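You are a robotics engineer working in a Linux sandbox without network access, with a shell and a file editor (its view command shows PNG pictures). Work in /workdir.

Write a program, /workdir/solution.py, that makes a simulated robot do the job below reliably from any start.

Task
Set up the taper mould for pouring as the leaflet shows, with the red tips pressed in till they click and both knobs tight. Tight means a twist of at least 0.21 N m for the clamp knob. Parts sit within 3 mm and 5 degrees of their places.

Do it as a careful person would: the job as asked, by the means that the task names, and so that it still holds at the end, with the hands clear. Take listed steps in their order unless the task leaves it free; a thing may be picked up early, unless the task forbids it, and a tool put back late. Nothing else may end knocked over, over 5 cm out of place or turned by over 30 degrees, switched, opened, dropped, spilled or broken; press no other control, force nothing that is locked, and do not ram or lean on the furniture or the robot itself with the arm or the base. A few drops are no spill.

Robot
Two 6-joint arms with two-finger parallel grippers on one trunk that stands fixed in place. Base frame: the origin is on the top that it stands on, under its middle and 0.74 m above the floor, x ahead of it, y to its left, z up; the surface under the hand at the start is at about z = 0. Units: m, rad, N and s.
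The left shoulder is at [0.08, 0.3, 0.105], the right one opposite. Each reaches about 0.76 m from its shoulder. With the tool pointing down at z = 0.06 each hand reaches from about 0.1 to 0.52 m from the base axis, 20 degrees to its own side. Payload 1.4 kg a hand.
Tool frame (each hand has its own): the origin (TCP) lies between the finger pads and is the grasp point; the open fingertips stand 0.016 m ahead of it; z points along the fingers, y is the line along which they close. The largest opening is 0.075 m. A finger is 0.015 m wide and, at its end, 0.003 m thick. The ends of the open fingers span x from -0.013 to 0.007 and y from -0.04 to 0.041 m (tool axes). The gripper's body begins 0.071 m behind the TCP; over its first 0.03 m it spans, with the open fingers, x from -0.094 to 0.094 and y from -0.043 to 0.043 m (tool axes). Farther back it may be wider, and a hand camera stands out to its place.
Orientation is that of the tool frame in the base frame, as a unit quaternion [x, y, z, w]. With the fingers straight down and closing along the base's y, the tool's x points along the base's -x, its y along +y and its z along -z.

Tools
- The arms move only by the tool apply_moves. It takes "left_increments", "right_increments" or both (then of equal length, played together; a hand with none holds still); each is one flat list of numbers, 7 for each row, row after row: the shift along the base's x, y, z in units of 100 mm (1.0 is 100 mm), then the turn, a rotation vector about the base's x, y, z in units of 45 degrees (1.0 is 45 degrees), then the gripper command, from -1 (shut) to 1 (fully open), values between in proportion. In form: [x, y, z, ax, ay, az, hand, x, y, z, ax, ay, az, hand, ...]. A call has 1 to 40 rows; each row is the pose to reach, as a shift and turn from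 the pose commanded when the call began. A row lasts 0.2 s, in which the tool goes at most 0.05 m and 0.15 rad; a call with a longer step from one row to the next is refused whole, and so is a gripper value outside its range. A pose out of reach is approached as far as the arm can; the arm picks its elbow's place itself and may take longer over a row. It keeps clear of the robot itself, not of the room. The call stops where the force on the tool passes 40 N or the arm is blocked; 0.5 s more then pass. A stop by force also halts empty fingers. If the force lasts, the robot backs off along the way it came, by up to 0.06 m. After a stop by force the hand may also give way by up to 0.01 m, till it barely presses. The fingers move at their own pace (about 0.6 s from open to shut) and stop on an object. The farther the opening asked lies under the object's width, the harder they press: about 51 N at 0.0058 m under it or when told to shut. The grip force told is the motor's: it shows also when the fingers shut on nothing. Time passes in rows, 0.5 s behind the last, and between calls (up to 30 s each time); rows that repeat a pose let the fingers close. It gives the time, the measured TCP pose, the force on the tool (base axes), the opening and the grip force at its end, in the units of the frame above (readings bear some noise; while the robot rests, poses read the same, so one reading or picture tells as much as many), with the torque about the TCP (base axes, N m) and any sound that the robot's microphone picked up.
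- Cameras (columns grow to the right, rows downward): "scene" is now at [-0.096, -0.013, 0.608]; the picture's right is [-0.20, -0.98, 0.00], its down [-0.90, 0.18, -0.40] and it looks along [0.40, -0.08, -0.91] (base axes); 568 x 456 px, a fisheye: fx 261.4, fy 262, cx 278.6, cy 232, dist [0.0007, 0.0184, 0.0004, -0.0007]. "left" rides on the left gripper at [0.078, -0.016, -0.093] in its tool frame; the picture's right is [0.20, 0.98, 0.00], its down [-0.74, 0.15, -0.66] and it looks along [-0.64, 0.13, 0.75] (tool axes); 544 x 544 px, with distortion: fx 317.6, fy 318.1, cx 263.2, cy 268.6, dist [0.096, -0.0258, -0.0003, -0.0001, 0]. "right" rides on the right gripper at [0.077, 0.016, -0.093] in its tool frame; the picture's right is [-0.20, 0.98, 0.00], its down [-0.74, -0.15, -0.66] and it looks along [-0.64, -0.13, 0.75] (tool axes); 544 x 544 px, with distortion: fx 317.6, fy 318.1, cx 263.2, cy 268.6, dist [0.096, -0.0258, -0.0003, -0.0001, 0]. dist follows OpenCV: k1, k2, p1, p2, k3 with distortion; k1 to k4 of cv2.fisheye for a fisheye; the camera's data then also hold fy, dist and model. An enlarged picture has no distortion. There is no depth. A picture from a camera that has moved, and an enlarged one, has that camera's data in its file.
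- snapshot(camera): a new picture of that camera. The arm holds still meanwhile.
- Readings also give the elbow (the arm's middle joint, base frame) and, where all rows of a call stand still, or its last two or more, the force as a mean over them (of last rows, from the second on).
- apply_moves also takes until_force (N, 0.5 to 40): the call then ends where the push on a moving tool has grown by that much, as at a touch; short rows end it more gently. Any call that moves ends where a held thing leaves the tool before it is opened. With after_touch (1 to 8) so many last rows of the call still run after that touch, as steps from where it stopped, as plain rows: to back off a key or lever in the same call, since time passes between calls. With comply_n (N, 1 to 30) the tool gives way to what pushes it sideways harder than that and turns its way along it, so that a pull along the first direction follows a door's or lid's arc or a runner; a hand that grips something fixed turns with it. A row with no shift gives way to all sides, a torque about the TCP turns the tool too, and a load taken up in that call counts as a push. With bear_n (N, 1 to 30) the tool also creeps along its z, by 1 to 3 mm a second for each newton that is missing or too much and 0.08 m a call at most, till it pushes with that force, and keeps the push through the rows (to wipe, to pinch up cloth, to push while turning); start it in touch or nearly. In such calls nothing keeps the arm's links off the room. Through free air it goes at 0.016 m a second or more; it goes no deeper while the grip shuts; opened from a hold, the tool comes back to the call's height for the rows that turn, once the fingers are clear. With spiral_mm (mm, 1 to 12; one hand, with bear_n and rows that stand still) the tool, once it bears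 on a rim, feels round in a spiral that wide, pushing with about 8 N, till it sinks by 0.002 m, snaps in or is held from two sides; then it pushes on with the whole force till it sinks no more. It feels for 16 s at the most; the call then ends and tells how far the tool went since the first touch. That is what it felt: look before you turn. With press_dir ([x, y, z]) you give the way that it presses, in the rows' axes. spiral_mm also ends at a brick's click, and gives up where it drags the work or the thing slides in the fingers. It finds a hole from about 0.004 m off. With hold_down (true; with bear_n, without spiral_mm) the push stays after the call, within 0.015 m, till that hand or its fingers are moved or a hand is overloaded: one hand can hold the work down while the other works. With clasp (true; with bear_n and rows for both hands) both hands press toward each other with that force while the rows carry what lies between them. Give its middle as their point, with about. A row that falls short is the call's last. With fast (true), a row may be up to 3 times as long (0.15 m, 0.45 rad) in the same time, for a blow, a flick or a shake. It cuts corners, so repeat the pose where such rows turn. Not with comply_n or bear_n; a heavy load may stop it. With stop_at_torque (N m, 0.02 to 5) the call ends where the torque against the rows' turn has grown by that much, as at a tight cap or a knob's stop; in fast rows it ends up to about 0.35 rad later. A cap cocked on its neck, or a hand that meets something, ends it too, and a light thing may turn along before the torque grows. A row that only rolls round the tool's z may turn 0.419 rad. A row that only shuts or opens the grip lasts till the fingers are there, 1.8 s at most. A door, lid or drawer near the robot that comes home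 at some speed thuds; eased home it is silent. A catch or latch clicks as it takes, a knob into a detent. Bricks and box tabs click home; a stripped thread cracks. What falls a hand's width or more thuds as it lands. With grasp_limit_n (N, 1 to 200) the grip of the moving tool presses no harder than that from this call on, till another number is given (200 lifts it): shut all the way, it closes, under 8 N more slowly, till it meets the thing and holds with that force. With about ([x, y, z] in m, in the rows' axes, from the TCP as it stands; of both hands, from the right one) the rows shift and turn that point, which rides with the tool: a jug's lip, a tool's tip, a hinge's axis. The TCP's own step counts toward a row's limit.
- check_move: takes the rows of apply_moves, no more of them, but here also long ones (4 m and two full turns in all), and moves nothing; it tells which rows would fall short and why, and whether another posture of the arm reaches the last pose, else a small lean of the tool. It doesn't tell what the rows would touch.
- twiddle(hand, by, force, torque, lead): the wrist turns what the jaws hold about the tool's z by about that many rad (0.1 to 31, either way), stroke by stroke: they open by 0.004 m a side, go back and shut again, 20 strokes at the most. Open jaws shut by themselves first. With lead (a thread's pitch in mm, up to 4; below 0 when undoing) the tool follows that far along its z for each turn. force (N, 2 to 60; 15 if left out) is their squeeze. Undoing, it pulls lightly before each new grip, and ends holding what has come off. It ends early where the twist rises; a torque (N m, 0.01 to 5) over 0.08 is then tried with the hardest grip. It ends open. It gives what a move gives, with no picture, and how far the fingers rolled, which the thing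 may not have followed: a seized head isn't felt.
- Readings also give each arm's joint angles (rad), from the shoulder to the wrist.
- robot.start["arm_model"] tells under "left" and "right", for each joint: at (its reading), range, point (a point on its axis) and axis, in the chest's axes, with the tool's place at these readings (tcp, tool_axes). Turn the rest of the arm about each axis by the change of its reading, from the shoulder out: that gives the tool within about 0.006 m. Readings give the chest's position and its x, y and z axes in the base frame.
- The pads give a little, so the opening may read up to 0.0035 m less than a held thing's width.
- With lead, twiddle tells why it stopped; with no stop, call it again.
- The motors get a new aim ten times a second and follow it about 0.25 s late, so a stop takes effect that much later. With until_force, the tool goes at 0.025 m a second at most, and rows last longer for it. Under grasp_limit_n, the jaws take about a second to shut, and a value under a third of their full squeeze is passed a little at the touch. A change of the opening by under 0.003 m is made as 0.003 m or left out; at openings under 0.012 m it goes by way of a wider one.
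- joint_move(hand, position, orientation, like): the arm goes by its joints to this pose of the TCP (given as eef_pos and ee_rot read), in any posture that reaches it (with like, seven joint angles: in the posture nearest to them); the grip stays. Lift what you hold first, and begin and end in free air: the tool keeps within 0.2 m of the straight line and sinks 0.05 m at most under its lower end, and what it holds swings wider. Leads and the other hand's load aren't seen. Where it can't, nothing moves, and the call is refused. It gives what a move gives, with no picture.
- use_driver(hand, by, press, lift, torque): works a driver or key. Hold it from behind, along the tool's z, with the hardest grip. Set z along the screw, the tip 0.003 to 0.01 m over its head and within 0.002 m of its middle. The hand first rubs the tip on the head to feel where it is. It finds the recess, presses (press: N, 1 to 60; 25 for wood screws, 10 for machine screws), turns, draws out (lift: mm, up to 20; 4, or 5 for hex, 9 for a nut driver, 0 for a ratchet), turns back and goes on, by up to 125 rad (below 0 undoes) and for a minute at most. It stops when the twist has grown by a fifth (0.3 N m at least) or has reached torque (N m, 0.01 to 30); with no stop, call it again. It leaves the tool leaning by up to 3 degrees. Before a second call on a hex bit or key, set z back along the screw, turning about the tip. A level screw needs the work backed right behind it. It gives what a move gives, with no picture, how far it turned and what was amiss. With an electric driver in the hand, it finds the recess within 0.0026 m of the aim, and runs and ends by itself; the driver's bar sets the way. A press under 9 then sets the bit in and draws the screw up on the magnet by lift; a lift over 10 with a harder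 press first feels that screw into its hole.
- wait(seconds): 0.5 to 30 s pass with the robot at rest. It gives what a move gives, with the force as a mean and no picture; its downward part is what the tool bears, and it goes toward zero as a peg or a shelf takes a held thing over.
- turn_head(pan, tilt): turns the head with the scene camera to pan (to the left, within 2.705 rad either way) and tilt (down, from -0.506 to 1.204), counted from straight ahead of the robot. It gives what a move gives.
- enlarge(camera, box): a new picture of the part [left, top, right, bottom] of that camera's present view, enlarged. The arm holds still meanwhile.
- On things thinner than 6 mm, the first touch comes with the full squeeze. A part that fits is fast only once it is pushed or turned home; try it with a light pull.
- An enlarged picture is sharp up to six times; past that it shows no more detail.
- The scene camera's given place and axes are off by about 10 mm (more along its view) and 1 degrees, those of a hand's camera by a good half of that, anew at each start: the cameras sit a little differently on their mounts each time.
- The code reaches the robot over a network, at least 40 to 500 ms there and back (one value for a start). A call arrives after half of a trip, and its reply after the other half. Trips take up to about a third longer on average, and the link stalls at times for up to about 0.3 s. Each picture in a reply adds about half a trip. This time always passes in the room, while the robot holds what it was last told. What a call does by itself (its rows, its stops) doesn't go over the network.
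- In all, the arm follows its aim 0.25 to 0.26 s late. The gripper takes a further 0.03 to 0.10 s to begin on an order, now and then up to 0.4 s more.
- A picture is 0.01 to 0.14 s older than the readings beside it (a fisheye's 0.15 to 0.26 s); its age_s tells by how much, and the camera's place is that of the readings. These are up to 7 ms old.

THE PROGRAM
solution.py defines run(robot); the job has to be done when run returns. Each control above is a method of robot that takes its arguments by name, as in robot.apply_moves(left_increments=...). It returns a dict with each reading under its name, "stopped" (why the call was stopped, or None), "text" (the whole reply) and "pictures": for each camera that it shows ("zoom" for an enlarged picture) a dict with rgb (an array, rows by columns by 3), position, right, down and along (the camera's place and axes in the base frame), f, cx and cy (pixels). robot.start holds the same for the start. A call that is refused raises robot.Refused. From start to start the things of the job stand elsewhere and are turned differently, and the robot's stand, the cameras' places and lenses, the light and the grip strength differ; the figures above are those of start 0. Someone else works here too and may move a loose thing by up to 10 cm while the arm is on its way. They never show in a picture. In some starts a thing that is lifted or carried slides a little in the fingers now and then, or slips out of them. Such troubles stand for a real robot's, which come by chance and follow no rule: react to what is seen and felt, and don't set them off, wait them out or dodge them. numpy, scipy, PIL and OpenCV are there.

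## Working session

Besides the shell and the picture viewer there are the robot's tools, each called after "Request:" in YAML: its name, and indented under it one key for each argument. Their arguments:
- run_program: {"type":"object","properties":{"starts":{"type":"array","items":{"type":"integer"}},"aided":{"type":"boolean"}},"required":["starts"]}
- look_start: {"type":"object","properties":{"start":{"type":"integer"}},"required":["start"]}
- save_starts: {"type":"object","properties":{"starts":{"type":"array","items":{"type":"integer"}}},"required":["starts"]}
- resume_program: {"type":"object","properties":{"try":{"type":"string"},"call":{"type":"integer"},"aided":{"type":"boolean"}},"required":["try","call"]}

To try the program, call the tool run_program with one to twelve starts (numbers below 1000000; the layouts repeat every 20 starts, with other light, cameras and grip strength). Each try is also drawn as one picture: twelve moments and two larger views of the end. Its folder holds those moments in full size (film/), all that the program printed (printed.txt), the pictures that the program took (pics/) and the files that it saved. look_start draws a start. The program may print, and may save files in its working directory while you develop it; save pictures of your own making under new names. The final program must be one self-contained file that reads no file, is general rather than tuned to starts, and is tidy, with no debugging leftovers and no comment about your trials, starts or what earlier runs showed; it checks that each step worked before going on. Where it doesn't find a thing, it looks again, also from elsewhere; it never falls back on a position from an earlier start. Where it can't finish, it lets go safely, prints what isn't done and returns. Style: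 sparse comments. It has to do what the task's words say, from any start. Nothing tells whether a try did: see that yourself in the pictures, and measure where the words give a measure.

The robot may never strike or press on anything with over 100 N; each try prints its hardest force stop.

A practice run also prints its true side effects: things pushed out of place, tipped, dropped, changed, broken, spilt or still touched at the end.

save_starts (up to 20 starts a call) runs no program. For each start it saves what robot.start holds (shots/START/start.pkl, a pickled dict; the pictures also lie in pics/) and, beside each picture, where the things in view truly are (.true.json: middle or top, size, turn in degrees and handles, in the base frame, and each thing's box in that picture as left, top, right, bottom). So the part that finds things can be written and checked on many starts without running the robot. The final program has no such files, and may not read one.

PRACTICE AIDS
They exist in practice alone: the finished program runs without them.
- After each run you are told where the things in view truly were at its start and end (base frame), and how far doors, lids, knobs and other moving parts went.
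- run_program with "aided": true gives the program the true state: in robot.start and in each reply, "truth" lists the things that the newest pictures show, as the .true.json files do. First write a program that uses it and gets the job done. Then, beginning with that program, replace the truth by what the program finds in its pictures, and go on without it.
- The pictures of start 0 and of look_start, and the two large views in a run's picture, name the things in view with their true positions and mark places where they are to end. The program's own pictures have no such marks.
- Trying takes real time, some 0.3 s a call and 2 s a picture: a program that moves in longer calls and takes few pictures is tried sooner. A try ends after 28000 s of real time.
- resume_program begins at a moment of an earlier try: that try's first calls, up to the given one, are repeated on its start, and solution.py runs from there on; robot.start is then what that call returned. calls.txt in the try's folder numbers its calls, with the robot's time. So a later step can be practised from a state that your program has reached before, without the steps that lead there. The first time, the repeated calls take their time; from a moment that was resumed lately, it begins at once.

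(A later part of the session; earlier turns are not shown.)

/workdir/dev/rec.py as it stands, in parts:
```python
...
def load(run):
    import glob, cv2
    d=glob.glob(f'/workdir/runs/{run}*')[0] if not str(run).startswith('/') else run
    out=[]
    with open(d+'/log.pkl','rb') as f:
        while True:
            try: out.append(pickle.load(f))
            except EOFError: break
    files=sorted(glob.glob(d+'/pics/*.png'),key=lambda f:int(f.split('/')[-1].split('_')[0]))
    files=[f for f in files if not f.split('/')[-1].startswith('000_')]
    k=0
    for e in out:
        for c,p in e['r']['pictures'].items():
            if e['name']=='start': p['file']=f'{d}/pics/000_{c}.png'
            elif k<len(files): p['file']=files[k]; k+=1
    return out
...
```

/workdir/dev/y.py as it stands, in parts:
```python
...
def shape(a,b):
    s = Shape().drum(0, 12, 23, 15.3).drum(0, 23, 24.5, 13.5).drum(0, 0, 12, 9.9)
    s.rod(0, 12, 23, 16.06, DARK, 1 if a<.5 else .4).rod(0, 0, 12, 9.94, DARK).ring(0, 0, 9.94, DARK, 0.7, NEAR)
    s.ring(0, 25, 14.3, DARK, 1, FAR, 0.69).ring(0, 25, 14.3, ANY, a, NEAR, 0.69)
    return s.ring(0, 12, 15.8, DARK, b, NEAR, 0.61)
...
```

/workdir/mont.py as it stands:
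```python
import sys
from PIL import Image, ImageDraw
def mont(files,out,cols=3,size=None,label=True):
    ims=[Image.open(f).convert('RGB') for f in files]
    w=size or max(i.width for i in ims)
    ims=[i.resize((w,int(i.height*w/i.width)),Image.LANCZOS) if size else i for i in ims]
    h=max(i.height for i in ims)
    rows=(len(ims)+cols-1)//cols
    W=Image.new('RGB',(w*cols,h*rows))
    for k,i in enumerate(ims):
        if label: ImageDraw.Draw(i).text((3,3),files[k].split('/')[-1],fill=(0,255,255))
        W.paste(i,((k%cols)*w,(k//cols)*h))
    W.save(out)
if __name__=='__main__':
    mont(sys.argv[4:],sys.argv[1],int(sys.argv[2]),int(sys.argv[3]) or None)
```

Request:
run_program:
  starts: [141,143,145,146,147,148,149,151,152,153,155,158]
  aided: false

```text
start 141: the program ran to its end; ended at 1620 s after 1001 calls; force stops 0; side effects: none; picture: runs/042_start141/film.png
truly, at the start (base frame, m): mould base middle [0.336, -0.047, 0.068], turned -88.0 degrees; mould tube middle [0.327, 0.418, 0.06], turned -87.0 degrees; wick pin middle [0.379, -0.267, 0.085], turned -94.0 degrees; mould tube middle [0.33, 0.37, 0.06], turned -87.0 degrees; wick pin middle [0.38, -0.311, 0.085], turned -100.0 degrees; mould tube middle [0.332, 0.322, 0.06], turned -87.0 degrees; wick pin middle [0.381, -0.358, 0.085], turned -91.0 degrees; mould tube middle [0.335, 0.274, 0.06], turned -87.0 degrees; wick pin middle [0.38, -0.403, 0.085], turned -91.0 degrees; mould tube middle [0.338, 0.226, 0.06], turned -87.0 degrees; tube brace middle [0.463, -0.304, 0.017], turned -93.0 degrees; pouring trough middle [0.468, 0.168, 0.014], turned 87.0 degrees; wick bridge middle [0.408, -0.048, 0.006], turned -90.0 degrees; mould tip middle [0.208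, 0.342, 0.012], turned 87.0 degrees; mould tip middle [0.118, 0.183, 0.012], turned 125.0 degrees; mould tip middle [0.222, -0.012, 0.012], turned 106.0 degrees
truly, at the end (base frame, m): mould base middle [0.335, -0.047, 0.068], turned -88.0 degrees; mould tube middle [0.332, 0.033, 0.072], turned 153.0 degrees; wick pin middle [0.331, 0.034, 0.09], turned -6.0 degrees; mould tube middle [0.334, -0.007, 0.071], turned 134.0 degrees; wick pin middle [0.333, -0.006, 0.09], turned -10.0 degrees; mould tube middle [0.335, -0.047, 0.071], turned -107.0 degrees; wick pin middle [0.335, -0.045, 0.089], turned -2.0 degrees; mould tube middle [0.337, -0.087, 0.071], turned -117.0 degrees; wick pin middle [0.337, -0.085, 0.089], turned 19.0 degrees; mould tube middle [0.339, -0.127, 0.071], turned -66.0 degrees; wick pin middle [0.339, -0.125, 0.089], turned -16.0 degrees; tube brace middle [0.336, -0.047, 0.075], turned -88.0 degrees; pouring trough middle [0.336, -0.047, 0.129], turned 92.0 degrees; wick bridge middle [0.335, -0.046, 0.14], turned -88.0 degrees; mould tip middle [0.332, 0.033, 0.02], turned -31.0 degrees; mould tip middle [0.334, -0.007, 0.02], turned 73.0 degrees
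The mould is set up.

start 143: the program ran to its end; ended at 1986 s after 1143 calls; force stops 0; side effects: none; picture: runs/042_start143/film.png
truly, at the start (base frame, m): mould base middle [0.349, 0.146, 0.068], turned -90.0 degrees; mould tube middle [0.332, 0.552, 0.06], turned -100.0 degrees; wick pin middle [0.401, -0.078, 0.085], turned -92.0 degrees; wick pin middle [0.399, -0.123, 0.085], turned -92.0 degrees; wick pin middle [0.397, -0.168, 0.085], turned -92.0 degrees; mould tube middle [0.308, 0.41, 0.06], turned -100.0 degrees; wick pin middle [0.395, -0.213, 0.085], turned -92.0 degrees; mould tube middle [0.3, 0.363, 0.06], turned -100.0 degrees; wick pin middle [0.394, -0.258, 0.085], turned -92.0 degrees; tube brace middle [0.478, -0.033, 0.017], turned -90.0 degrees; pouring trough middle [0.464, 0.33, 0.014], turned -85.0 degrees; wick bridge middle [0.244, 0.14, 0.006], turned -96.0 degrees; mould tip middle [0.102, 0.519, 0.012], turned -139.0 degrees; mould tip middle [0.19, 0.566, 0.012], turned -77.0 degrees; mould tip middle [0.234, 0.335, 0.012], turned -24.0 degrees; mould tip middle [0.156, 0.113, 0.012], turned -23.0 degrees
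truly, at the end (base frame, m): mould base middle [0.349, 0.146, 0.068], turned -90.0 degrees; mould tube middle [0.348, 0.226, 0.072], turned -180.0 degrees; wick pin middle [0.349, 0.226, 0.09], turned -103.0 degrees; mould tube middle [0.349, 0.186, 0.071], turned 121.0 degrees; wick pin middle [0.349, 0.187, 0.089], turned -43.0 degrees; mould tube middle [0.349, 0.146, 0.071], turned 110.0 degrees; wick pin middle [0.349, 0.147, 0.089], turned -22.0 degrees; mould tube middle [0.349, 0.106, 0.071], turned 110.0 degrees; wick pin middle [0.349, 0.107, 0.089], turned -3.0 degrees; mould tube middle [0.349, 0.066, 0.071], turned 160.0 degrees; wick pin middle [0.349, 0.067, 0.089], turned -21.0 degrees; tube brace middle [0.349, 0.146, 0.075], turned -90.0 degrees; pouring trough middle [0.349, 0.146, 0.129], turned -90.0 degrees; wick bridge middle [0.349, 0.147, 0.14], turned -90.0 degrees; mould tip middle [0.349, 0.146, 0.019], turned 40.0 degrees; mould tip middle [0.348, 0.226, 0.02], turned -41.0 degrees
Looking again: the tip is not right down
The mould is set up.

start 145: the program ran to its end; ended at 1857 s after 1307 calls; force stops 0; side effects: none; picture: runs/042_start145/film.png
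truly, at the start (base frame, m): mould base middle [0.267, -0.19, 0.068], turned -88.0 degrees; mould tube middle [0.345, 0.236, 0.06], turned -103.0 degrees; mould tube middle [0.334, 0.189, 0.06], turned -103.0 degrees; mould tube middle [0.323, 0.142, 0.06], turned -103.0 degrees; mould tube middle [0.312, 0.095, 0.06], turned -103.0 degrees; mould tube middle [0.302, 0.049, 0.06], turned -103.0 degrees; wick pin middle [0.259, -0.59, 0.085], turned -120.0 degrees; tube brace middle [0.439, -0.377, 0.017], turned -90.0 degrees; pouring trough middle [0.445, -0.022, 0.014], turned -92.0 degrees; wick bridge middle [0.348, -0.261, 0.006], turned -94.0 degrees; mould tip middle [0.531, 0.063, 0.012], turned -54.0 degrees; mould tip middle [0.081, -0.12, 0.012], turned -179.0 degrees; mould tip middle [0.172, 0.13, 0.012], turned -75.0 degrees; mould tip middle [0.183, -0.185, 0.012], turned 108.0 degrees; mould tip middle [0.169, -0.275, 0.012], turned 167.0 degrees; clamp knob middle [0.089, -0.574, 0.013], turned 72.0 degrees
truly, at the end (base frame, m): mould base middle [0.267, -0.19, 0.068], turned -88.0 degrees; mould tube middle [0.264, -0.11, 0.072], turned -83.0 degrees; wick pin middle [0.265, -0.109, 0.09], turned 31.0 degrees; mould tube middle [0.265, -0.15, 0.071], turned -113.0 degrees; wick pin middle [0.266, -0.149, 0.089], turned -20.0 degrees; mould tube middle [0.267, -0.19, 0.071], turned -103.0 degrees; wick pin middle [0.268, -0.189, 0.089], turned -10.0 degrees; mould tube middle [0.268, -0.23, 0.071], turned -93.0 degrees; wick pin middle [0.269, -0.229, 0.089], turned -20.0 degrees; mould tube middle [0.269, -0.27, 0.071], turned -83.0 degrees; wick pin middle [0.271, -0.27, 0.089], turned -20.0 degrees; tube brace middle [0.267, -0.19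, 0.075], turned 92.0 degrees; pouring trough middle [0.267, -0.191, 0.129], turned -88.0 degrees; wick bridge middle [0.268, -0.19, 0.14], turned -88.0 degrees; mould tip middle [0.265, -0.15, 0.02], turned -24.0 degrees; mould tip middle [0.267, -0.19, 0.019], turned -117.0 degrees
Looking again: the base is not seen
Looking again: the bridge lies otherwise than it seemed
Looking again: the hand is stopped short of the knob
The mould is set up.

start 146: the program ran to its end; ended at 1925 s after 1132 calls; force stops 0; side effects: none; picture: runs/042_start146/film.png
truly, at the start (base frame, m): mould base middle [0.303, -0.053, 0.068], turned -93.0 degrees; mould tube middle [0.394, 0.386, 0.06], turned -90.0 degrees; wick pin middle [0.33, -0.275, 0.085], turned -79.0 degrees; mould tube middle [0.394, 0.338, 0.06], turned -90.0 degrees; wick pin middle [0.339, -0.319, 0.085], turned -79.0 degrees; mould tube middle [0.394, 0.29, 0.06], turned -90.0 degrees; wick pin middle [0.347, -0.363, 0.085], turned -79.0 degrees; mould tube middle [0.394, 0.242, 0.06], turned -90.0 degrees; wick pin middle [0.355, -0.408, 0.085], turned -79.0 degrees; mould tube middle [0.394, 0.194, 0.06], turned -90.0 degrees; tube brace middle [0.501, -0.26, 0.017], turned -89.0 degrees; pouring trough middle [0.476, 0.134, 0.014], turned -95.0 degrees; wick bridge middle [0.408, -0.083, 0.006], turned -91.0 degrees; mould tip middle [0.084, 0.166, 0.012], turned -43.0 degrees; mould tip middle [0.387, 0.123, 0.012], turned -173.0 degrees; mould tip middle [0.363, 0.456, 0.012], turned -163.0 degrees
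truly, at the end (base frame, m): mould base middle [0.303, -0.053, 0.068], turned -93.0 degrees; mould tube middle [0.307, 0.027, 0.072], turned 160.0 degrees; wick pin middle [0.308, 0.028, 0.09], turned 1.0 degrees; mould tube middle [0.305, -0.013, 0.072], turned -119.0 degrees; wick pin middle [0.306, -0.012, 0.09], turned -9.0 degrees; mould tube middle [0.303, -0.053, 0.071], turned -120.0 degrees; wick pin middle [0.303, -0.052, 0.089], turned 11.0 degrees; mould tube middle [0.3, -0.093, 0.071], turned -119.0 degrees; wick pin middle [0.301, -0.092, 0.089], turned 10.0 degrees; mould tube middle [0.298, -0.133, 0.071], turned -30.0 degrees; wick pin middle [0.299, -0.132, 0.089], turned 10.0 degrees; tube brace middle [0.302, -0.053, 0.075], turned -93.0 degrees; pouring trough middle [0.303, -0.053, 0.129], turned -94.0 degrees; wick bridge middle [0.304, -0.052, 0.14], turned -94.0 degrees; mould tip middle [0.298, -0.133, 0.019], turned 17.0 degrees; mould tip middle [0.303, -0.053, 0.02], turned 155.0 degrees
Looking again: the hand is stopped short of the tip
The mould is set up.

start 147: the program ran to its end; ended at 1585 s after 1015 calls; force stops 0; side effects: none; picture: runs/042_start147/film.png
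truly, at the start (base frame, m): mould base middle [0.263, 0.041, 0.068], turned -93.0 degrees; mould tube middle [0.377, 0.32, 0.06], turned -93.0 degrees; wick pin middle [0.399, -0.257, 0.085], turned -104.0 degrees; mould tube middle [0.375, 0.272, 0.06], turned -93.0 degrees; wick pin middle [0.388, -0.3, 0.085], turned -104.0 degrees; mould tube middle [0.373, 0.224, 0.06], turned -93.0 degrees; wick pin middle [0.377, -0.344, 0.085], turned -104.0 degrees; mould tube middle [0.371, 0.177, 0.06], turned -93.0 degrees; mould tube middle [0.368, 0.129, 0.06], turned -93.0 degrees; wick pin middle [0.355, -0.431, 0.085], turned -104.0 degrees; tube brace middle [0.479, -0.196, 0.017], turned -91.0 degrees; pouring trough middle [0.47, 0.158, 0.014], turned -90.0 degrees; wick bridge middle [0.387, -0.045, 0.006], turned -84.0 degrees; mould tip middle [0.266, 0.329, 0.012], turned -59.0 degrees; mould tip middle [0.117, 0.122, 0.012], turned -25.0 degrees; mould tip middle [0.521, 0.368, 0.012], turned 7.0 degrees
truly, at the end (base frame, m): mould base middle [0.263, 0.041, 0.068], turned -93.0 degrees; mould tube middle [0.267, 0.121, 0.072], turned 167.0 degrees; wick pin middle [0.267, 0.121, 0.09], turned -105.0 degrees; mould tube middle [0.265, 0.081, 0.071], turned -112.0 degrees; wick pin middle [0.264, 0.082, 0.089], turned -5.0 degrees; mould tube middle [0.263, 0.041, 0.071], turned -103.0 degrees; wick pin middle [0.263, 0.042, 0.089], turned -4.0 degrees; mould tube middle [0.261, 0.001, 0.071], turned -102.0 degrees; wick pin middle [0.26, 0.002, 0.089], turned -5.0 degrees; mould tube middle [0.259, -0.039, 0.071], turned -162.0 degrees; wick pin middle [0.258, -0.038, 0.089], turned 5.0 degrees; tube brace middle [0.262, 0.041, 0.075], turned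 -93.0 degrees; pouring trough middle [0.263, 0.041, 0.129], turned -93.0 degrees; wick bridge middle [0.263, 0.041, 0.14], turned -93.0 degrees; mould tip middle [0.259, -0.039, 0.019], turned -179.0 degrees; mould tip middle [0.263, 0.041, 0.019], turned -74.0 degrees
Looking again: the tip is not where it was
The mould is set up.

start 148: the program ran to its end; ended at 1724 s after 1107 calls; force stops 0; side effects: none; picture: runs/042_start148/film.png
truly, at the start (base frame, m): mould base middle [0.335, 0.055, 0.068], turned -88.0 degrees; wick pin middle [0.335, -0.177, 0.085], turned -73.0 degrees; mould tube middle [0.389, 0.468, 0.06], turned -93.0 degrees; wick pin middle [0.348, -0.22, 0.085], turned -73.0 degrees; mould tube middle [0.387, 0.42, 0.06], turned -93.0 degrees; wick pin middle [0.361, -0.263, 0.085], turned -73.0 degrees; mould tube middle [0.385, 0.372, 0.06], turned -93.0 degrees; wick pin middle [0.375, -0.306, 0.085], turned -73.0 degrees; mould tube middle [0.384, 0.326, 0.06], turned -91.0 degrees; wick pin middle [0.388, -0.349, 0.085], turned -73.0 degrees; tube brace middle [0.475, -0.166, 0.017], turned -91.0 degrees; pouring trough middle [0.475, 0.232, 0.014], turned -92.0 degrees; wick bridge middle [0.143, 0.015, 0.006], turned -91.0 degrees; mould tip middle [0.484, 0.487, 0.012], turned 140.0 degrees; mould tip middle [0.304, 0.296, 0.012], turned 63.0 degrees; mould tip middle [0.18, 0.246, 0.012], turned 87.0 degrees
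truly, at the end (base frame, m): mould base middle [0.335, 0.055, 0.068], turned -88.0 degrees; mould tube middle [0.332, 0.135, 0.072], turned 178.0 degrees; wick pin middle [0.333, 0.135, 0.09], turned -82.0 degrees; mould tube middle [0.334, 0.095, 0.071], turned 128.0 degrees; wick pin middle [0.334, 0.096, 0.089], turned -3.0 degrees; mould tube middle [0.335, 0.055, 0.071], turned 128.0 degrees; wick pin middle [0.336, 0.056, 0.089], turned -3.0 degrees; mould tube middle [0.337, 0.015, 0.071], turned 108.0 degrees; wick pin middle [0.338, 0.016, 0.089], turned 8.0 degrees; mould tube middle [0.339, -0.025, 0.071], turned -171.0 degrees; wick pin middle [0.34, -0.024, 0.089], turned 17.0 degrees; tube brace middle [0.336, 0.055, 0.075], turned -87.0 degrees; pouring trough middle [0.336, 0.054, 0.129], turned -88.0 degrees; wick bridge middle [0.336, 0.055, 0.14], turned -87.0 degrees; mould tip middle [0.334, 0.095, 0.02], turned -161.0 degrees; mould tip middle [0.332, 0.135, 0.02], turned 87.0 degrees
The mould is set up.

start 149: the program ran to its end; ended at 1607 s after 1038 calls; force stops 0; side effects: none; picture: runs/042_start149/film.png
truly, at the start (base frame, m): mould base middle [0.301, -0.042, 0.068], turned 91.0 degrees; mould tube middle [0.401, 0.395, 0.06], turned -91.0 degrees; wick pin middle [0.318, -0.338, 0.085], turned -68.0 degrees; mould tube middle [0.4, 0.347, 0.06], turned -91.0 degrees; wick pin middle [0.335, -0.379, 0.085], turned -68.0 degrees; mould tube middle [0.399, 0.299, 0.06], turned -91.0 degrees; wick pin middle [0.352, -0.421, 0.085], turned -68.0 degrees; mould tube middle [0.398, 0.251, 0.06], turned -91.0 degrees; mould tube middle [0.396, 0.203, 0.06], turned -91.0 degrees; tube brace middle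 [0.482, -0.239, 0.017], turned -89.0 degrees; pouring trough middle [0.473, 0.153, 0.014], turned -91.0 degrees; wick bridge middle [0.404, 0.046, 0.006], turned -92.0 degrees; mould tip middle [0.168, 0.23, 0.012], turned 93.0 degrees; mould tip middle [0.316, 0.353, 0.012], turned 118.0 degrees; mould tip middle [0.234, 0.303, 0.012], turned 87.0 degrees; mould tip middle [0.311, 0.411, 0.012], turned -33.0 degrees
truly, at the end (base frame, m): mould base middle [0.301, -0.042, 0.068], turned 91.0 degrees; mould tube middle [0.3, 0.038, 0.072], turned 159.0 degrees; wick pin middle [0.3, 0.039, 0.09], turned 42.0 degrees; mould tube middle [0.3, -0.002, 0.071], turned 129.0 degrees; wick pin middle [0.302, -0.002, 0.089], turned 58.0 degrees; mould tube middle [0.301, -0.042, 0.071], turned -111.0 degrees; wick pin middle [0.302, -0.041, 0.089], turned 33.0 degrees; mould tube middle [0.302, -0.082, 0.071], turned -121.0 degrees; wick pin middle [0.303, -0.082, 0.089], turned 27.0 degrees; mould tube middle [0.303, -0.122, 0.071], turned -161.0 degrees; wick pin middle [0.304, -0.121, 0.089], turned 28.0 degrees; tube brace middle [0.301, -0.042, 0.075], turned -89.0 degrees; pouring trough middle [0.302, -0.043, 0.129], turned -89.0 degrees; wick bridge middle [0.302, -0.042, 0.14], turned -89.0 degrees; mould tip middle [0.302, -0.082, 0.019], turned 154.0 degrees; mould tip middle [0.3, -0.002, 0.019], turned -43.0 degrees
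Looking again: the tip is not where it was
The mould is set up.

start 151: the program ran to its end; ended at 1900 s after 1057 calls; force stops 0; side effects: none; picture: runs/042_start151/film.png
truly, at the start (base frame, m): mould base middle [0.288, -0.03, 0.068], turned -90.0 degrees; mould tube middle [0.337, 0.373, 0.06], turned -88.0 degrees; wick pin middle [0.189, -0.315, 0.085], turned -58.0 degrees; mould tube middle [0.338, 0.325, 0.06], turned -88.0 degrees; wick pin middle [0.213, -0.353, 0.085], turned -58.0 degrees; mould tube middle [0.34, 0.277, 0.06], turned -88.0 degrees; wick pin middle [0.237, -0.391, 0.085], turned -58.0 degrees; mould tube middle [0.341, 0.229, 0.06], turned -88.0 degrees; wick pin middle [0.26, -0.429, 0.085], turned -58.0 degrees; mould tube middle [0.342, 0.181, 0.06], turned -88.0 degrees; wick pin middle [0.284, -0.468, 0.085], turned -58.0 degrees; tube brace middle [0.437, -0.194, 0.017], turned -97.0 degrees; pouring trough middle [0.435, 0.192, 0.014], turned -88.0 degrees; wick bridge middle [0.358, -0.067, 0.006], turned -89.0 degrees; mould tip middle [0.207, 0.193, 0.012], turned 152.0 degrees; mould tip middle [0.261, 0.293, 0.012], turned 169.0 degrees
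truly, at the end (base frame, m): mould base middle [0.288, -0.031, 0.068], turned -91.0 degrees; mould tube middle [0.289, 0.049, 0.072], turned 162.0 degrees; wick pin middle [0.29, 0.05, 0.09], turned -58.0 degrees; mould tube middle [0.288, 0.01, 0.071], turned 131.0 degrees; wick pin middle [0.289, 0.011, 0.089], turned 32.0 degrees; mould tube middle [0.288, -0.03, 0.071], turned -118.0 degrees; wick pin middle [0.289, -0.029, 0.089], turned 71.0 degrees; mould tube middle [0.288, -0.07, 0.071], turned -118.0 degrees; wick pin middle [0.289, -0.069, 0.089], turned 12.0 degrees; mould tube middle [0.287, -0.111, 0.071], turned -49.0 degrees; wick pin middle [0.289, -0.109, 0.089], turned 71.0 degrees; tube brace middle [0.288, -0.03, 0.075], turned -91.0 degrees; pouring trough middle [0.289, -0.031, 0.129], turned -90.0 degrees; wick bridge middle [0.289, -0.03, 0.14], turned -90.0 degrees; mould tip middle [0.288, -0.031, 0.019], turned 72.0 degrees; mould tip middle [0.288, 0.009, 0.02], turned -173.0 degrees
The mould is set up.

start 152: the program ran to its end; ended at 1613 s after 1175 calls; force stops 0; side effects: none; picture: runs/042_start152/film.png
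truly, at the start (base frame, m): mould base middle [0.285, 0.007, 0.068], turned -93.0 degrees; mould tube middle [0.391, 0.344, 0.06], turned -79.0 degrees; wick pin middle [0.303, -0.255, 0.085], turned -96.0 degrees; mould tube middle [0.4, 0.297, 0.06], turned -79.0 degrees; wick pin middle [0.281, -0.296, 0.085], turned -114.0 degrees; mould tube middle [0.409, 0.25, 0.06], turned -79.0 degrees; wick pin middle [0.26, -0.335, 0.085], turned -127.0 degrees; mould tube middle [0.418, 0.202, 0.06], turned -79.0 degrees; mould tube middle [0.427, 0.155, 0.06], turned -79.0 degrees; tube brace middle [0.489, -0.276, 0.017], turned -96.0 degrees; pouring trough middle [0.499, 0.154, 0.014], turned -92.0 degrees; wick bridge middle [0.414, -0.046, 0.006], turned -87.0 degrees; mould tip middle [0.119, 0.115, 0.012], turned -27.0 degrees; mould tip middle [0.243, 0.305, 0.012], turned 72.0 degrees; mould tip middle [0.232, 0.233, 0.012], turned 144.0 degrees; mould tip middle [0.102, 0.421, 0.012], turned -90.0 degrees
truly, at the end (base frame, m): mould base middle [0.285, 0.007, 0.068], turned -93.0 degrees; mould tube middle [0.289, 0.087, 0.072], turned -78.0 degrees; wick pin middle [0.29, 0.087, 0.09], turned -136.0 degrees; mould tube middle [0.287, 0.047, 0.071], turned -119.0 degrees; wick pin middle [0.288, 0.048, 0.089], turned -14.0 degrees; mould tube middle [0.285, 0.007, 0.071], turned -99.0 degrees; wick pin middle [0.286, 0.008, 0.089], turned -6.0 degrees; mould tube middle [0.282, -0.033, 0.071], turned -119.0 degrees; wick pin middle [0.283, -0.032, 0.089], turned 18.0 degrees; mould tube middle [0.28, -0.072, 0.071], turned -139.0 degrees; wick pin middle [0.281, -0.072, 0.089], turned 3.0 degrees; tube brace middle [0.285, 0.008, 0.075], turned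 -93.0 degrees; pouring trough middle [0.285, 0.007, 0.129], turned -93.0 degrees; wick bridge middle [0.286, 0.008, 0.14], turned -93.0 degrees; mould tip middle [0.282, -0.033, 0.019], turned -69.0 degrees; mould tip middle [0.289, 0.087, 0.02], turned -18.0 degrees
The mould is set up.

start 153: the program ran to its end; ended at 2548 s after 1619 calls; force stops 0; side effects: none; picture: runs/042_start153/film.png
truly, at the start (base frame, m): mould base middle [0.275, 0.046, 0.068], turned -88.0 degrees; mould tube middle [0.394, 0.447, 0.06], turned -96.0 degrees; wick pin middle [0.365, -0.165, 0.085], turned -80.0 degrees; mould tube middle [0.389, 0.399, 0.06], turned -96.0 degrees; wick pin middle [0.373, -0.21, 0.085], turned -80.0 degrees; mould tube middle [0.384, 0.352, 0.06], turned -96.0 degrees; wick pin middle [0.381, -0.254, 0.085], turned -80.0 degrees; mould tube middle [0.379, 0.304, 0.06], turned -96.0 degrees; wick pin middle [0.39, -0.298, 0.085], turned -80.0 degrees; mould tube middle [0.374, 0.256, 0.06], turned -96.0 degrees; wick pin middle [0.398, -0.343, 0.085], turned -80.0 degrees; tube brace middle [0.48, -0.115, 0.017], turned -89.0 degrees; pouring trough middle [0.48, 0.254, 0.014], turned -85.0 degrees; wick bridge middle [0.393, 0.096, 0.006], turned 83.0 degrees; mould tip middle [0.228, 0.27, 0.012], turned 146.0 degrees; mould tip middle [0.167, 0.517, 0.012], turned -46.0 degrees
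truly, at the end (base frame, m): mould base middle [0.274, 0.046, 0.068], turned -88.0 degrees; mould tube middle [0.272, 0.126, 0.072], turned 174.0 degrees; wick pin middle [0.272, 0.126, 0.09], turned -1.0 degrees; mould tube middle [0.273, 0.086, 0.072], turned 134.0 degrees; wick pin middle [0.274, 0.087, 0.089], turned -1.0 degrees; mould tube middle [0.274, 0.046, 0.071], turned 135.0 degrees; wick pin middle [0.275, 0.047, 0.089], turned 0.0 degrees; mould tube middle [0.276, 0.006, 0.071], turned 134.0 degrees; wick pin middle [0.276, 0.007, 0.089], turned -1.0 degrees; mould tube middle [0.278, -0.034, 0.071], turned -175.0 degrees; wick pin middle [0.278, -0.033, 0.089], turned -10.0 degrees; tube brace middle [0.274, 0.046, 0.075], turned -88.0 degrees; pouring trough middle [0.275, 0.046, 0.129], turned -88.0 degrees; wick bridge middle [0.275, 0.046, 0.14], turned 92.0 degrees; mould tip middle [0.277, -0.034, 0.019], turned 127.0 degrees; mould tip middle [0.276, 0.006, 0.019], turned 173.0 degrees
Looking again: the knob is not where it was
Looking again: the knob is out of reach
Looking again: the knob is not where it was
Looking again: the knob is not where it was
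Looking again: the knob is not where it was
Looking again: the knob is not where it was
Looking again: the knob is out of reach
The mould is set up.

start 155: the program ran to its end; ended at 1927 s after 1144 calls; force stops 0; side effects: none; picture: runs/042_start155/film.png
truly, at the start (base frame, m): mould base middle [0.282, 0.065, 0.068], turned -87.0 degrees; mould tube middle [0.389, 0.476, 0.06], turned -89.0 degrees; wick pin middle [0.362, -0.208, 0.085], turned -100.0 degrees; mould tube middle [0.39, 0.428, 0.06], turned -89.0 degrees; wick pin middle [0.354, -0.252, 0.085], turned -100.0 degrees; mould tube middle [0.391, 0.38, 0.06], turned -89.0 degrees; wick pin middle [0.346, -0.296, 0.085], turned -100.0 degrees; mould tube middle [0.392, 0.332, 0.06], turned -89.0 degrees; wick pin middle [0.338, -0.341, 0.085], turned -100.0 degrees; mould tube middle [0.393, 0.284, 0.06], turned -89.0 degrees; wick pin middle [0.33, -0.385, 0.085], turned -100.0 degrees; tube brace middle [0.484, -0.153, 0.017], turned -94.0 degrees; pouring trough middle [0.483, 0.212, 0.014], turned -91.0 degrees; wick bridge middle [0.385, 0.108, 0.006], turned 75.0 degrees; mould tip middle [0.079, 0.435, 0.012], turned 152.0 degrees; mould tip middle [0.488, 0.564, 0.012], turned -86.0 degrees
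truly, at the end (base frame, m): mould base middle [0.282, 0.065, 0.068], turned -87.0 degrees; mould tube middle [0.277, 0.145, 0.072], turned 171.0 degrees; wick pin middle [0.277, 0.145, 0.09], turned -1.0 degrees; mould tube middle [0.279, 0.105, 0.071], turned 111.0 degrees; wick pin middle [0.28, 0.106, 0.089], turned -1.0 degrees; mould tube middle [0.282, 0.065, 0.071], turned 131.0 degrees; wick pin middle [0.282, 0.066, 0.089], turned -1.0 degrees; mould tube middle [0.284, 0.025, 0.071], turned 131.0 degrees; wick pin middle [0.284, 0.026, 0.089], turned 9.0 degrees; mould tube middle [0.286, -0.015, 0.071], turned -169.0 degrees; wick pin middle [0.287, -0.014, 0.089], turned 9.0 degrees; tube brace middle [0.281, 0.065, 0.075], turned -87.0 degrees; pouring trough middle [0.282, 0.065, 0.129], turned -87.0 degrees; wick bridge middle [0.282, 0.065, 0.14], turned 93.0 degrees; mould tip middle [0.282, 0.065, 0.019], turned -80.0 degrees; mould tip middle [0.277, 0.145, 0.02], turned -135.0 degrees
Looking again: the tip is not right down
Looking again: the tip is not where it was
The mould is set up.

start 158: the program ran to its end; ended at 1887 s after 1357 calls; force stops 0; side effects: none; picture: runs/042_start158/film.png
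truly, at the start (base frame, m): mould base middle [0.197, 0.136, 0.068], turned 90.0 degrees; mould tube middle [0.288, 0.537, 0.06], turned -93.0 degrees; wick pin middle [0.29, -0.059, 0.085], turned -83.0 degrees; wick pin middle [0.294, -0.103, 0.085], turned -81.0 degrees; wick pin middle [0.296, -0.151, 0.085], turned -73.0 degrees; mould tube middle [0.281, 0.394, 0.06], turned -93.0 degrees; wick pin middle [0.301, -0.193, 0.085], turned -63.0 degrees; mould tube middle [0.278, 0.346, 0.06], turned -93.0 degrees; wick pin middle [0.308, -0.242, 0.085], turned -119.0 degrees; tube brace middle [0.395, -0.032, 0.017], turned -90.0 degrees; pouring trough middle [0.396, 0.374, 0.014], turned -92.0 degrees; wick bridge middle [0.278, 0.129, 0.006], turned -87.0 degrees; mould tip middle [0.0, 0.198, 0.012], turned 78.0 degrees; mould tip middle [0.203, 0.611, 0.012], turned 90.0 degrees; mould tip middle [0.465, 0.576, 0.012], turned -7.0 degrees; mould tip middle [-0.009, 0.49, 0.012], turned 126.0 degrees
truly, at the end (base frame, m): mould base middle [0.197, 0.136, 0.068], turned 90.0 degrees; mould tube middle [0.198, 0.216, 0.072], turned -173.0 degrees; wick pin middle [0.199, 0.216, 0.09], turned 13.0 degrees; mould tube middle [0.198, 0.176, 0.071], turned 97.0 degrees; wick pin middle [0.199, 0.177, 0.089], turned -11.0 degrees; mould tube middle [0.197, 0.136, 0.071], turned 98.0 degrees; wick pin middle [0.198, 0.137, 0.089], turned 17.0 degrees; mould tube middle [0.197, 0.096, 0.071], turned 107.0 degrees; wick pin middle [0.198, 0.097, 0.089], turned -3.0 degrees; mould tube middle [0.197, 0.056, 0.071], turned 137.0 degrees; wick pin middle [0.198, 0.057, 0.089], turned -39.0 degrees; tube brace middle [0.198, 0.136, 0.075], turned -90.0 degrees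; pouring trough middle [0.198, 0.136, 0.129], turned 90.0 degrees; wick bridge middle [0.198, 0.137, 0.14], turned -90.0 degrees; mould tip middle [0.197, 0.056, 0.019], turned -53.0 degrees; mould tip middle [0.198, 0.216, 0.02], turned 70.0 degrees
Looking again: the hand is stopped short of the tip
Looking again: the pin doesn't go in
The mould is set up.
```

```bash
cd /workdir
cd runs; for r in 042_start1*; do echo "${r: -3} snaps $(grep 'press\|land\|align' $r/notes.txt | grep -c snap) lost $(grep -c LOST $r/notes.txt) thud $(grep -ci 'thud\|crack' $r/notes.txt) bug $(grep -c BUG $r/notes.txt) knobs $(grep 'SCREWED True' $r/notes.txt | awk '{printf "%.1f ", $5}') twist $(grep -B3 'SCREWED True' $r/notes.txt | grep tighten | awk '{print $6}' | awk '$1>=0.45' | tr '\n' ' ')"; done; grep -v "see#\|at grip\|align\|travel\|crept\|stroke\|anchored\|knob at\|calibrating" 042_start153/notes.txt | awk '/PLAN knob/{p=1} /PLAN bridge/{p=0} p' | grep "PLAN\|TROUBLE\|FOUND\|RELAY\|LOST\|SCREWED\|CLAMP\|  knob \[" | sed 's/  */ /g;s/\([0-9]\.[0-9]\)[0-9]*/\1/g' | cut -c1-105
```

```text
141 snaps 5 lost 0 thud 0 bug 0 knobs 122.7 122.1 122.7  twist 0.5 0.45 0.49 
143 snaps 5 lost 0 thud 0 bug 0 knobs 122.7 122.1 122.7  twist 0.87 0.69 0.58 
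145 snaps 5 lost 0 thud 0 bug 0 knobs 122.7 122.1 122.6  twist 0.87 0.46 0.51 
146 snaps 5 lost 0 thud 0 bug 0 knobs 122.7 122.3 122.6  twist 0.48 0.5 0.48 
147 snaps 5 lost 0 thud 0 bug 0 knobs 122.7 122.1 122.7  twist 0.58 0.72 0.48 
148 snaps 5 lost 0 thud 0 bug 0 knobs 122.7 122.1 122.7  twist 0.54 0.48 0.62 
149 snaps 5 lost 0 thud 0 bug 0 knobs 122.6 122.1 122.6  twist 0.63 0.51 0.46 
151 snaps 5 lost 0 thud 0 bug 0 knobs 122.7 122.1 122.7  twist 0.45 0.45 0.57 
152 snaps 5 lost 0 thud 0 bug 0 knobs 122.7 122.1 122.7  twist 0.65 0.5 0.61 
153 snaps 5 lost 0 thud 0 bug 0 knobs 122.7 122.2 122.7  twist 0.5 0.74 0.63 
155 snaps 5 lost 0 thud 0 bug 0 knobs 122.7 122.1 122.7  twist 0.52 0.47 0.66 
158 snaps 5 lost 0 thud 0 bug 0 knobs 122.7 122.1 122.7  twist 0.53 0.49 0.54 
[455 705s] ==== PLAN knob left cost 2.0 lean 30 -0.1
[457 711s] knob [180. 20. 12.3] yaw -6.8 tilt 0.0 sd [0.5 0.4 0.1]
[512 897s] SCREWED False 123.8 turned 1862.2
[514 902s] ==== PLAN knob left cost inf lean 36 0.1
[571 906s] ==== RELAY knob right 15.8 [ 0.2 -0.2 ] 0.0 0.0 lean 36
[573 941s] !!!! TROUBLE the knob is not where it was
[595 947s] FOUND knob 0.6 [145.6 331.7 14.2] 68.1 -1.1
[595 947s] ==== PLAN knob left cost inf lean 32 0.1
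[595 947s] !!!! TROUBLE the knob is out of reach
[616 947s] FOUND knob 0.6 [ 225.0 -107.2 28.4] 62.1 1.3
[616 947s] ==== PLAN knob left cost inf lean 26 0.1
[734 947s] ==== RELAY knob left 21.5 [0.3 0.3] 150.0 62.1 lean 84
[738 1143s] !!!! TROUBLE the knob is not where it was
[761 1157s] FOUND knob 0.6 [ 225.1 -108.5 28.4] 62.0 1.4
[761 1157s] ==== PLAN knob left cost inf lean 26 0.1
[847 1157s] ==== RELAY knob left 23.0 [0.3 0.3] -150.0 62.0 lean 84
[850 1278s] !!!! TROUBLE the knob is not where it was
[873 1291s] FOUND knob 0.6 [ 224.9 -103.7 29.2] 62.1 6.4
[873 1291s] ==== PLAN knob left cost inf lean 26 0.1
[936 1291s] ==== RELAY knob right 20.4 [ 0.2 -0.3] 90.0 62.1 lean 84
[939 1398s] !!!! TROUBLE the knob is not where it was
[962 1411s] FOUND knob 0.6 [ 225.4 -107.4 28.6 ] 62.0 3.8
[962 1411s] ==== PLAN knob left cost inf lean 26 0.1
[1062 1411s] ==== RELAY knob right 21.4 [ 0.2 -0.1] 119.9 62.0 lean 84
[1065 1535s] !!!! TROUBLE the knob is not where it was
[1088 1549s] FOUND knob 0.5 [217.8 190.0 28.5 ] 62.5 -1.0
[1088 1549s] ==== PLAN knob left cost inf lean 27 0.1
[1090 1549s] !!!! TROUBLE the knob is out of reach
[1111 1549s] FOUND knob 0.7 [ 151.9 -297.1 12.2] 0.0 -13.7
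[1111 1549s] ==== PLAN knob left cost inf lean 36 0.1
[1174 1549s] ==== RELAY knob right 10.9 [ 0.2 -0.2] 0.0 0.0 lean 20
[1176 1696s] knob [ 151.9 -297.2 12.3] yaw -13.3 tilt 0.0 sd [0.6 0.4 0.1]
[1187 1719s] ==== PLAN knob right cost 2.6 lean 38 0.1
[1189 1724s] knob [ 281.3 -279. 12.2] yaw -69.9 tilt 0.0 sd [0.9 0.8 0.1]
[1252 1956s] SCREWED False 122.6 turned 2207.7
[1257 1964s] ==== CLAMP left cost 3.8 lean 30 [-148. 0. 123.9]
[1260 1970s] knob [279.3 193.7 138.7] yaw -108.1 tilt 0.1 sd [0.3 0.4 0.1]
[1296 2058s] SCREWED True 122.7 turned 342.6
[1298 2063s] ==== CLAMP right cost 4.3 lean 30 [148. 0. 122.7]
[1302 2072s] knob [ 286.9 -102.3 138. ] yaw -102.1 tilt 0.2 sd [0.4 0.4 0.1]
[1389 2183s] SCREWED True 122.1 turned 147.4
[1395 2193s] ==== CLAMP left cost 4.7 lean 30 [-148. 0. 122.7]
[1398 2200s] knob [279.5 193.6 137.6] yaw -93.3 tilt 0.1 sd [0.3 0.3 0.1]
[1408 2214s] SCREWED True 122.7 turned 0.9
```

```bash
cd /workdir && python3 - <<'E'
import glob,cv2,numpy as np
tiles=[]
for r in sorted(glob.glob('runs/042_start1*')):
    f=sorted(glob.glob(r+'/pics/*zoom*.png') or glob.glob(r+'/pics/*.png'), key=lambda p:int(''.join(c for c in p.split('/')[-1].split('_')[0] if c.isdigit())))[-1]
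    im=cv2.imread(f); h,w=im.shape[:2]; s=min(350/w,240/h); im=cv2.resize(im,None,fx=s,fy=s,interpolation=cv2.INTER_AREA)
    t=np.zeros((240,350,3),'u1'); t[:im.shape[0],:im.shape[1]]=im; cv2.putText(t,r[-3:],(4,16),0,.55,(0,255,255),2); tiles.append(t)
cv2.imwrite('/tmp/endE.png',np.vstack([np.hstack(tiles[i:i+4]) for i in range(0,12,4)]))
E
```

```text
(no output)
```

View /tmp/endE.png

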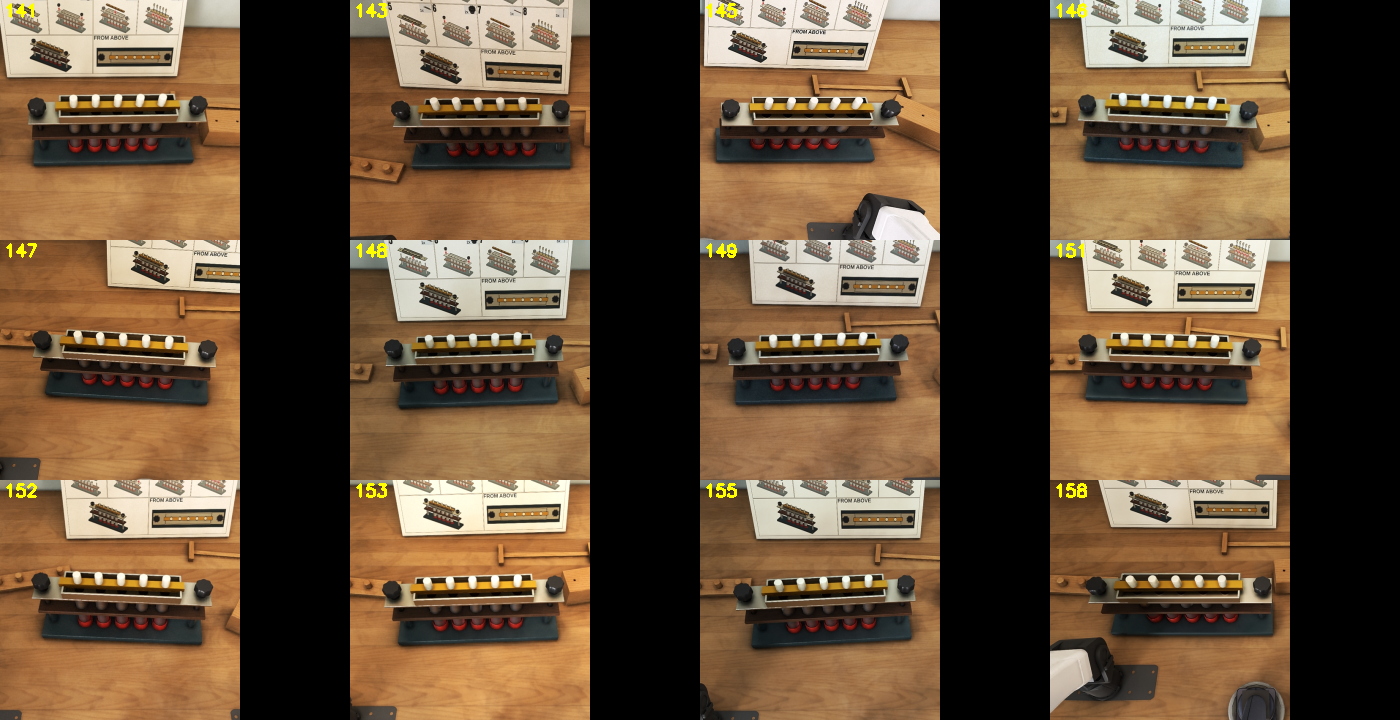

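```bash
cd /workdir/runs && grep -n "FOUND knob\|    knob" 042_start153/notes.txt | head -5 | sed 's/  */ /g;s/\([0-9]\.[0-9][0-9]\)[0-9]*/\1/g' | cut -c1-110; awk -F'[][ ]' '($2>=571 && $2<=595) || ($2>=1090 && $2<=1111)' 042_start153/notes.txt | grep "knob" | sed 's/  */ /g;s/\([0-9]\.[0-9][0-9]\)[0-9]*/\1/g' | awk '/see#/{n++; if(n>7 && $0 !~ /share=0.[6-9]/) next} {print}' | cut -c1-110 | head -30; ls 042_start153/cp05* 042_start153/cp06*
```

```text
31:[30 10s] FOUND knob 0.70 [ 140.94 -290.59 12.25] 0.00 30.65
33:[31 10s] FOUND knob 0.72 [170.59 26.61 12.25] 0.00 -6.80
52:[31 10s] knob [ 140.7 -290.5 12.3] yaw 30.7 tilt 0.0 sd [4.6 4.6 0.1]
53:[31 10s] knob [170.6 26.6 12.3] yaw -6.8 tilt 0.0 sd [3.8 3.6 0.1]
648:[457 711s] knob [180. 20. 12.3] yaw -6.8 tilt 0.0 sd [0.5 0.4 0.1]
[571 906s] ==== RELAY knob right 15.89 [ 0.28 -0.2 ] 0.0 0.0 lean 36
[573 941s] see#308 right knob n=79 shown=1.00 share=0.36 chi=1 [0.6 0.2 0.6] [ 0.1 -0. 0.1]
[573 941s] see#309 right knob n=77 shown=1.00 share=0.53 chi=2 [ 0.6 -0.1 2.9] [ 0.5 0.2 -0.5]
[573 941s] !!!! TROUBLE the knob is not where it was
[588 947s] see#314 scene knob n=100 shown=1.00 share=0.25 chi=0 [ 1.4 -4.5 0. ] [ 0. -0. -0.4]
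[588 947s] see#315 scene knob n=84 shown=0.84 share=0.21 chi=1 [-2.1 -0.7 -0. ] [ 0. -0. -1.9]
[588 947s] see#316 scene knob n=106 shown=0.95 share=0.63 chi=4 [ 4.4 10.9 11.5] [ 1. 2.2 -0.4]
[588 947s] see#317 scene knob n=74 shown=0.90 share=0.47 chi=4 [ 3. -3.7 6.4] [-16.7 -0.5 7.6]
[588 947s] see#318 scene knob n=73 shown=0.89 share=0.46 chi=1 [ 2.6 -0.4 5.6] [ 1.4 -0.5 0. ]
[588 947s] see#333 scene knob n=106 shown=0.95 share=0.62 chi=8 [3. 9. 8.2] [-17.4 2.1 7.3]
[590 947s] see#404 scene knob n=17 shown=0.15 share=0.64 chi=18 [ 0.1 -33.8 -17.7] [ 9.7 -0.4 0.1]
[591 947s] see#413 scene knob n=16 shown=0.20 share=0.65 chi=12 [11.9 -5.5 27.1] [11.7 0.3 -4.9]
[592 947s] see#451 scene knob n=18 shown=0.24 share=0.66 chi=15 [ 0.1 -36.8 8.6] [-2.9 -0.6 0.6]
[592 947s] see#455 scene knob n=25 shown=0.23 share=0.69 chi=13 [ -0.1 32. -17.9] [ 2.3 0.3 -0. ]
[592 947s] see#456 scene knob n=24 shown=0.21 share=0.66 chi=14 [ -0.3 32.6 -13.5] [-3.7 0.7 -0. ]
[595 947s] see#529 scene knob n=100 shown=1.00 share=0.68 chi=2 [ 1.4 -0.2 -0. ] [ 0. 0. -13.5]
[595 947s] see#530 scene knob n=101 shown=1.00 share=0.68 chi=2 [ 1.5 -0.2 0. ] [ 0. 0. -13.5]
[595 947s] FOUND knob 0.63 [145.68 331.72 14.28] 68.16 -1.12
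[595 947s] ==== PLAN knob left cost inf lean 32 0.14
[595 947s] !!!! TROUBLE the knob is out of reach
[1090 1549s] !!!! TROUBLE the knob is out of reach
[1104 1549s] see#2061 scene knob n=17 shown=0.15 share=0.69 chi=16 [ -0. 36.3 -12.2] [ 0.7 -0.2 0.3]
[1105 1549s] see#2087 scene knob n=14 shown=0.12 share=0.87 chi=18 [ 0. -38.2 -16. ] [ 1.1 -0.3 -0.2]
[1106 1549s] see#2094 scene knob n=16 shown=0.20 share=0.60 chi=9 [11.4 -2.3 25.6] [-3.7 -0.2 1.6]
[1107 1549s] see#2140 scene knob n=25 shown=0.23 share=0.69 chi=13 [ -0.2 32. -18.1] [ 2.3 0.4 -0. ]
[1107 1549s] see#2141 scene knob n=25 shown=0.23 share=0.65 chi=18 [-0. 42.1 -5.1] [21.7 0.1 0. ]
[1108 1549s] see#2150 scene knob n=106 shown=0.95 share=0.64 chi=3 [3.5 9.3 9.1] [ 0.1 1.8 -0. ]
[1108 1549s] see#2167 scene knob n=107 shown=0.96 share=0.63 chi=7 [2.4 6.4 6.6] [-18.2 1.7 7.7]
[1109 1549s] see#2187 scene knob n=100 shown=1.00 share=0.70 chi=1 [ 2. -0.2 -0. ] [ 0. 0. -13.8]
[1109 1549s] see#2188 scene knob n=100 shown=1.00 share=0.70 chi=1 [ 2. -0.2 -0. ] [ 0. 0. -13.8]
042_start153/cp0514.pkl
042_start153/cp0579.pkl
042_start153/cp0600.pkl
```

```bash
cd /workdir; python3 mont.py /tmp/m153.png 2 330 runs/042_start153/see0308.jpg runs/042_start153/see0316.jpg; cd runs; f(){ echo "=== $1"; grep -v "see#\|at grip\|travel\|crept\|anchored" 042_start$1/notes.txt | grep -B$3 -A$4 -m1 "$2" | sed 's/  */ /g;s/ F \[.*//;s/\([0-9]\.[0-9]\)[0-9]*/\1/g' | cut -c1-80; }; f 143 "not right down" 3 1; f 155 "not right down" 3 1; f 145 "base is not seen" 1 0; grep "calibrat\|see#.*\(left\|right\) \(base\|trough\|brace\)" 042_start145/notes.txt | head -40 | grep -o "calibrated.\{6\}\|\(left\|right\) [a-z]* \|share=[0-9.]*" | tr '\n' ' ' | sed 's/  */ /g;s/share=//g' | cut -c1-400; echo; grep -A400 "PLAN pin" 042_start158/notes.txt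 | grep -B80 -m1 "go in" | grep "\] down\|  land" | sed 's/  */ /g;s/\] \[.*//' | cut -c1-50 | tail -8
```

```text
=== 143
[134 196s] press 25 [-3.8 -2.7 -3.4] [-0.8 0.8 -0.2]
[139 199s] down [-0. -0.1 2.1] [-0.1 -0.2 -0.2]
[141 203s] released [ 0.3 -0.1 3.1] [ 0.3 -0.1 -0.2]
[141 203s] !!!! TROUBLE the tip is not right down
[155 208s] ==== PLAN tip left cost 5.2 lean 20 -0.0
=== 155
[162 231s] press 25 [-4.9 -2.6 -3.9] [-0.8 1.2 -0.3]
[167 234s] down [-0.1 -0.1 1.7] [-0.1 -0.1 -0.2]
[169 238s] released [ 0.2 -0.1 2.7] [ 0.3 0. -0.2]
[169 238s] !!!! TROUBLE the tip is not right down
[183 243s] ==== PLAN tip left cost 4.5 lean 10 -0.0
=== 145
[112 124s] calibrating on base 0.9 0.3
[116 132s] !!!! TROUBLE the base is not seen
left base 0.83 left base 0.88 left base 0.91 left base 0.91 left base 0.94 left trough 0.95 calibrated left right base 0.95 right base 0.83 right base 0.22 right trough 0.20 right base 0.10 right base 0.10 right brace 0.19 right base 0.18 right trough 0.34 right base 0.10 right base 0.79 right base 0.83 right base 0.88 

[1075 1570s] land [ 1.7 -1.5 133.7
[1080 1572s] down [ 1.5 -1.1 133.7
[1086 1578s] land [ 2.1 -0.1 134.1
[1091 1580s] down [ 3.1 1.2 134.3
[1097 1587s] land [ 1.3 -6.1 134.1
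[1102 1588s] down [ 1.1 -5.6 134.8
[1108 1594s] land [ 2.4 -3.6 134.6
[1113 1596s] down [ 2.6 -2.5 135.2
```

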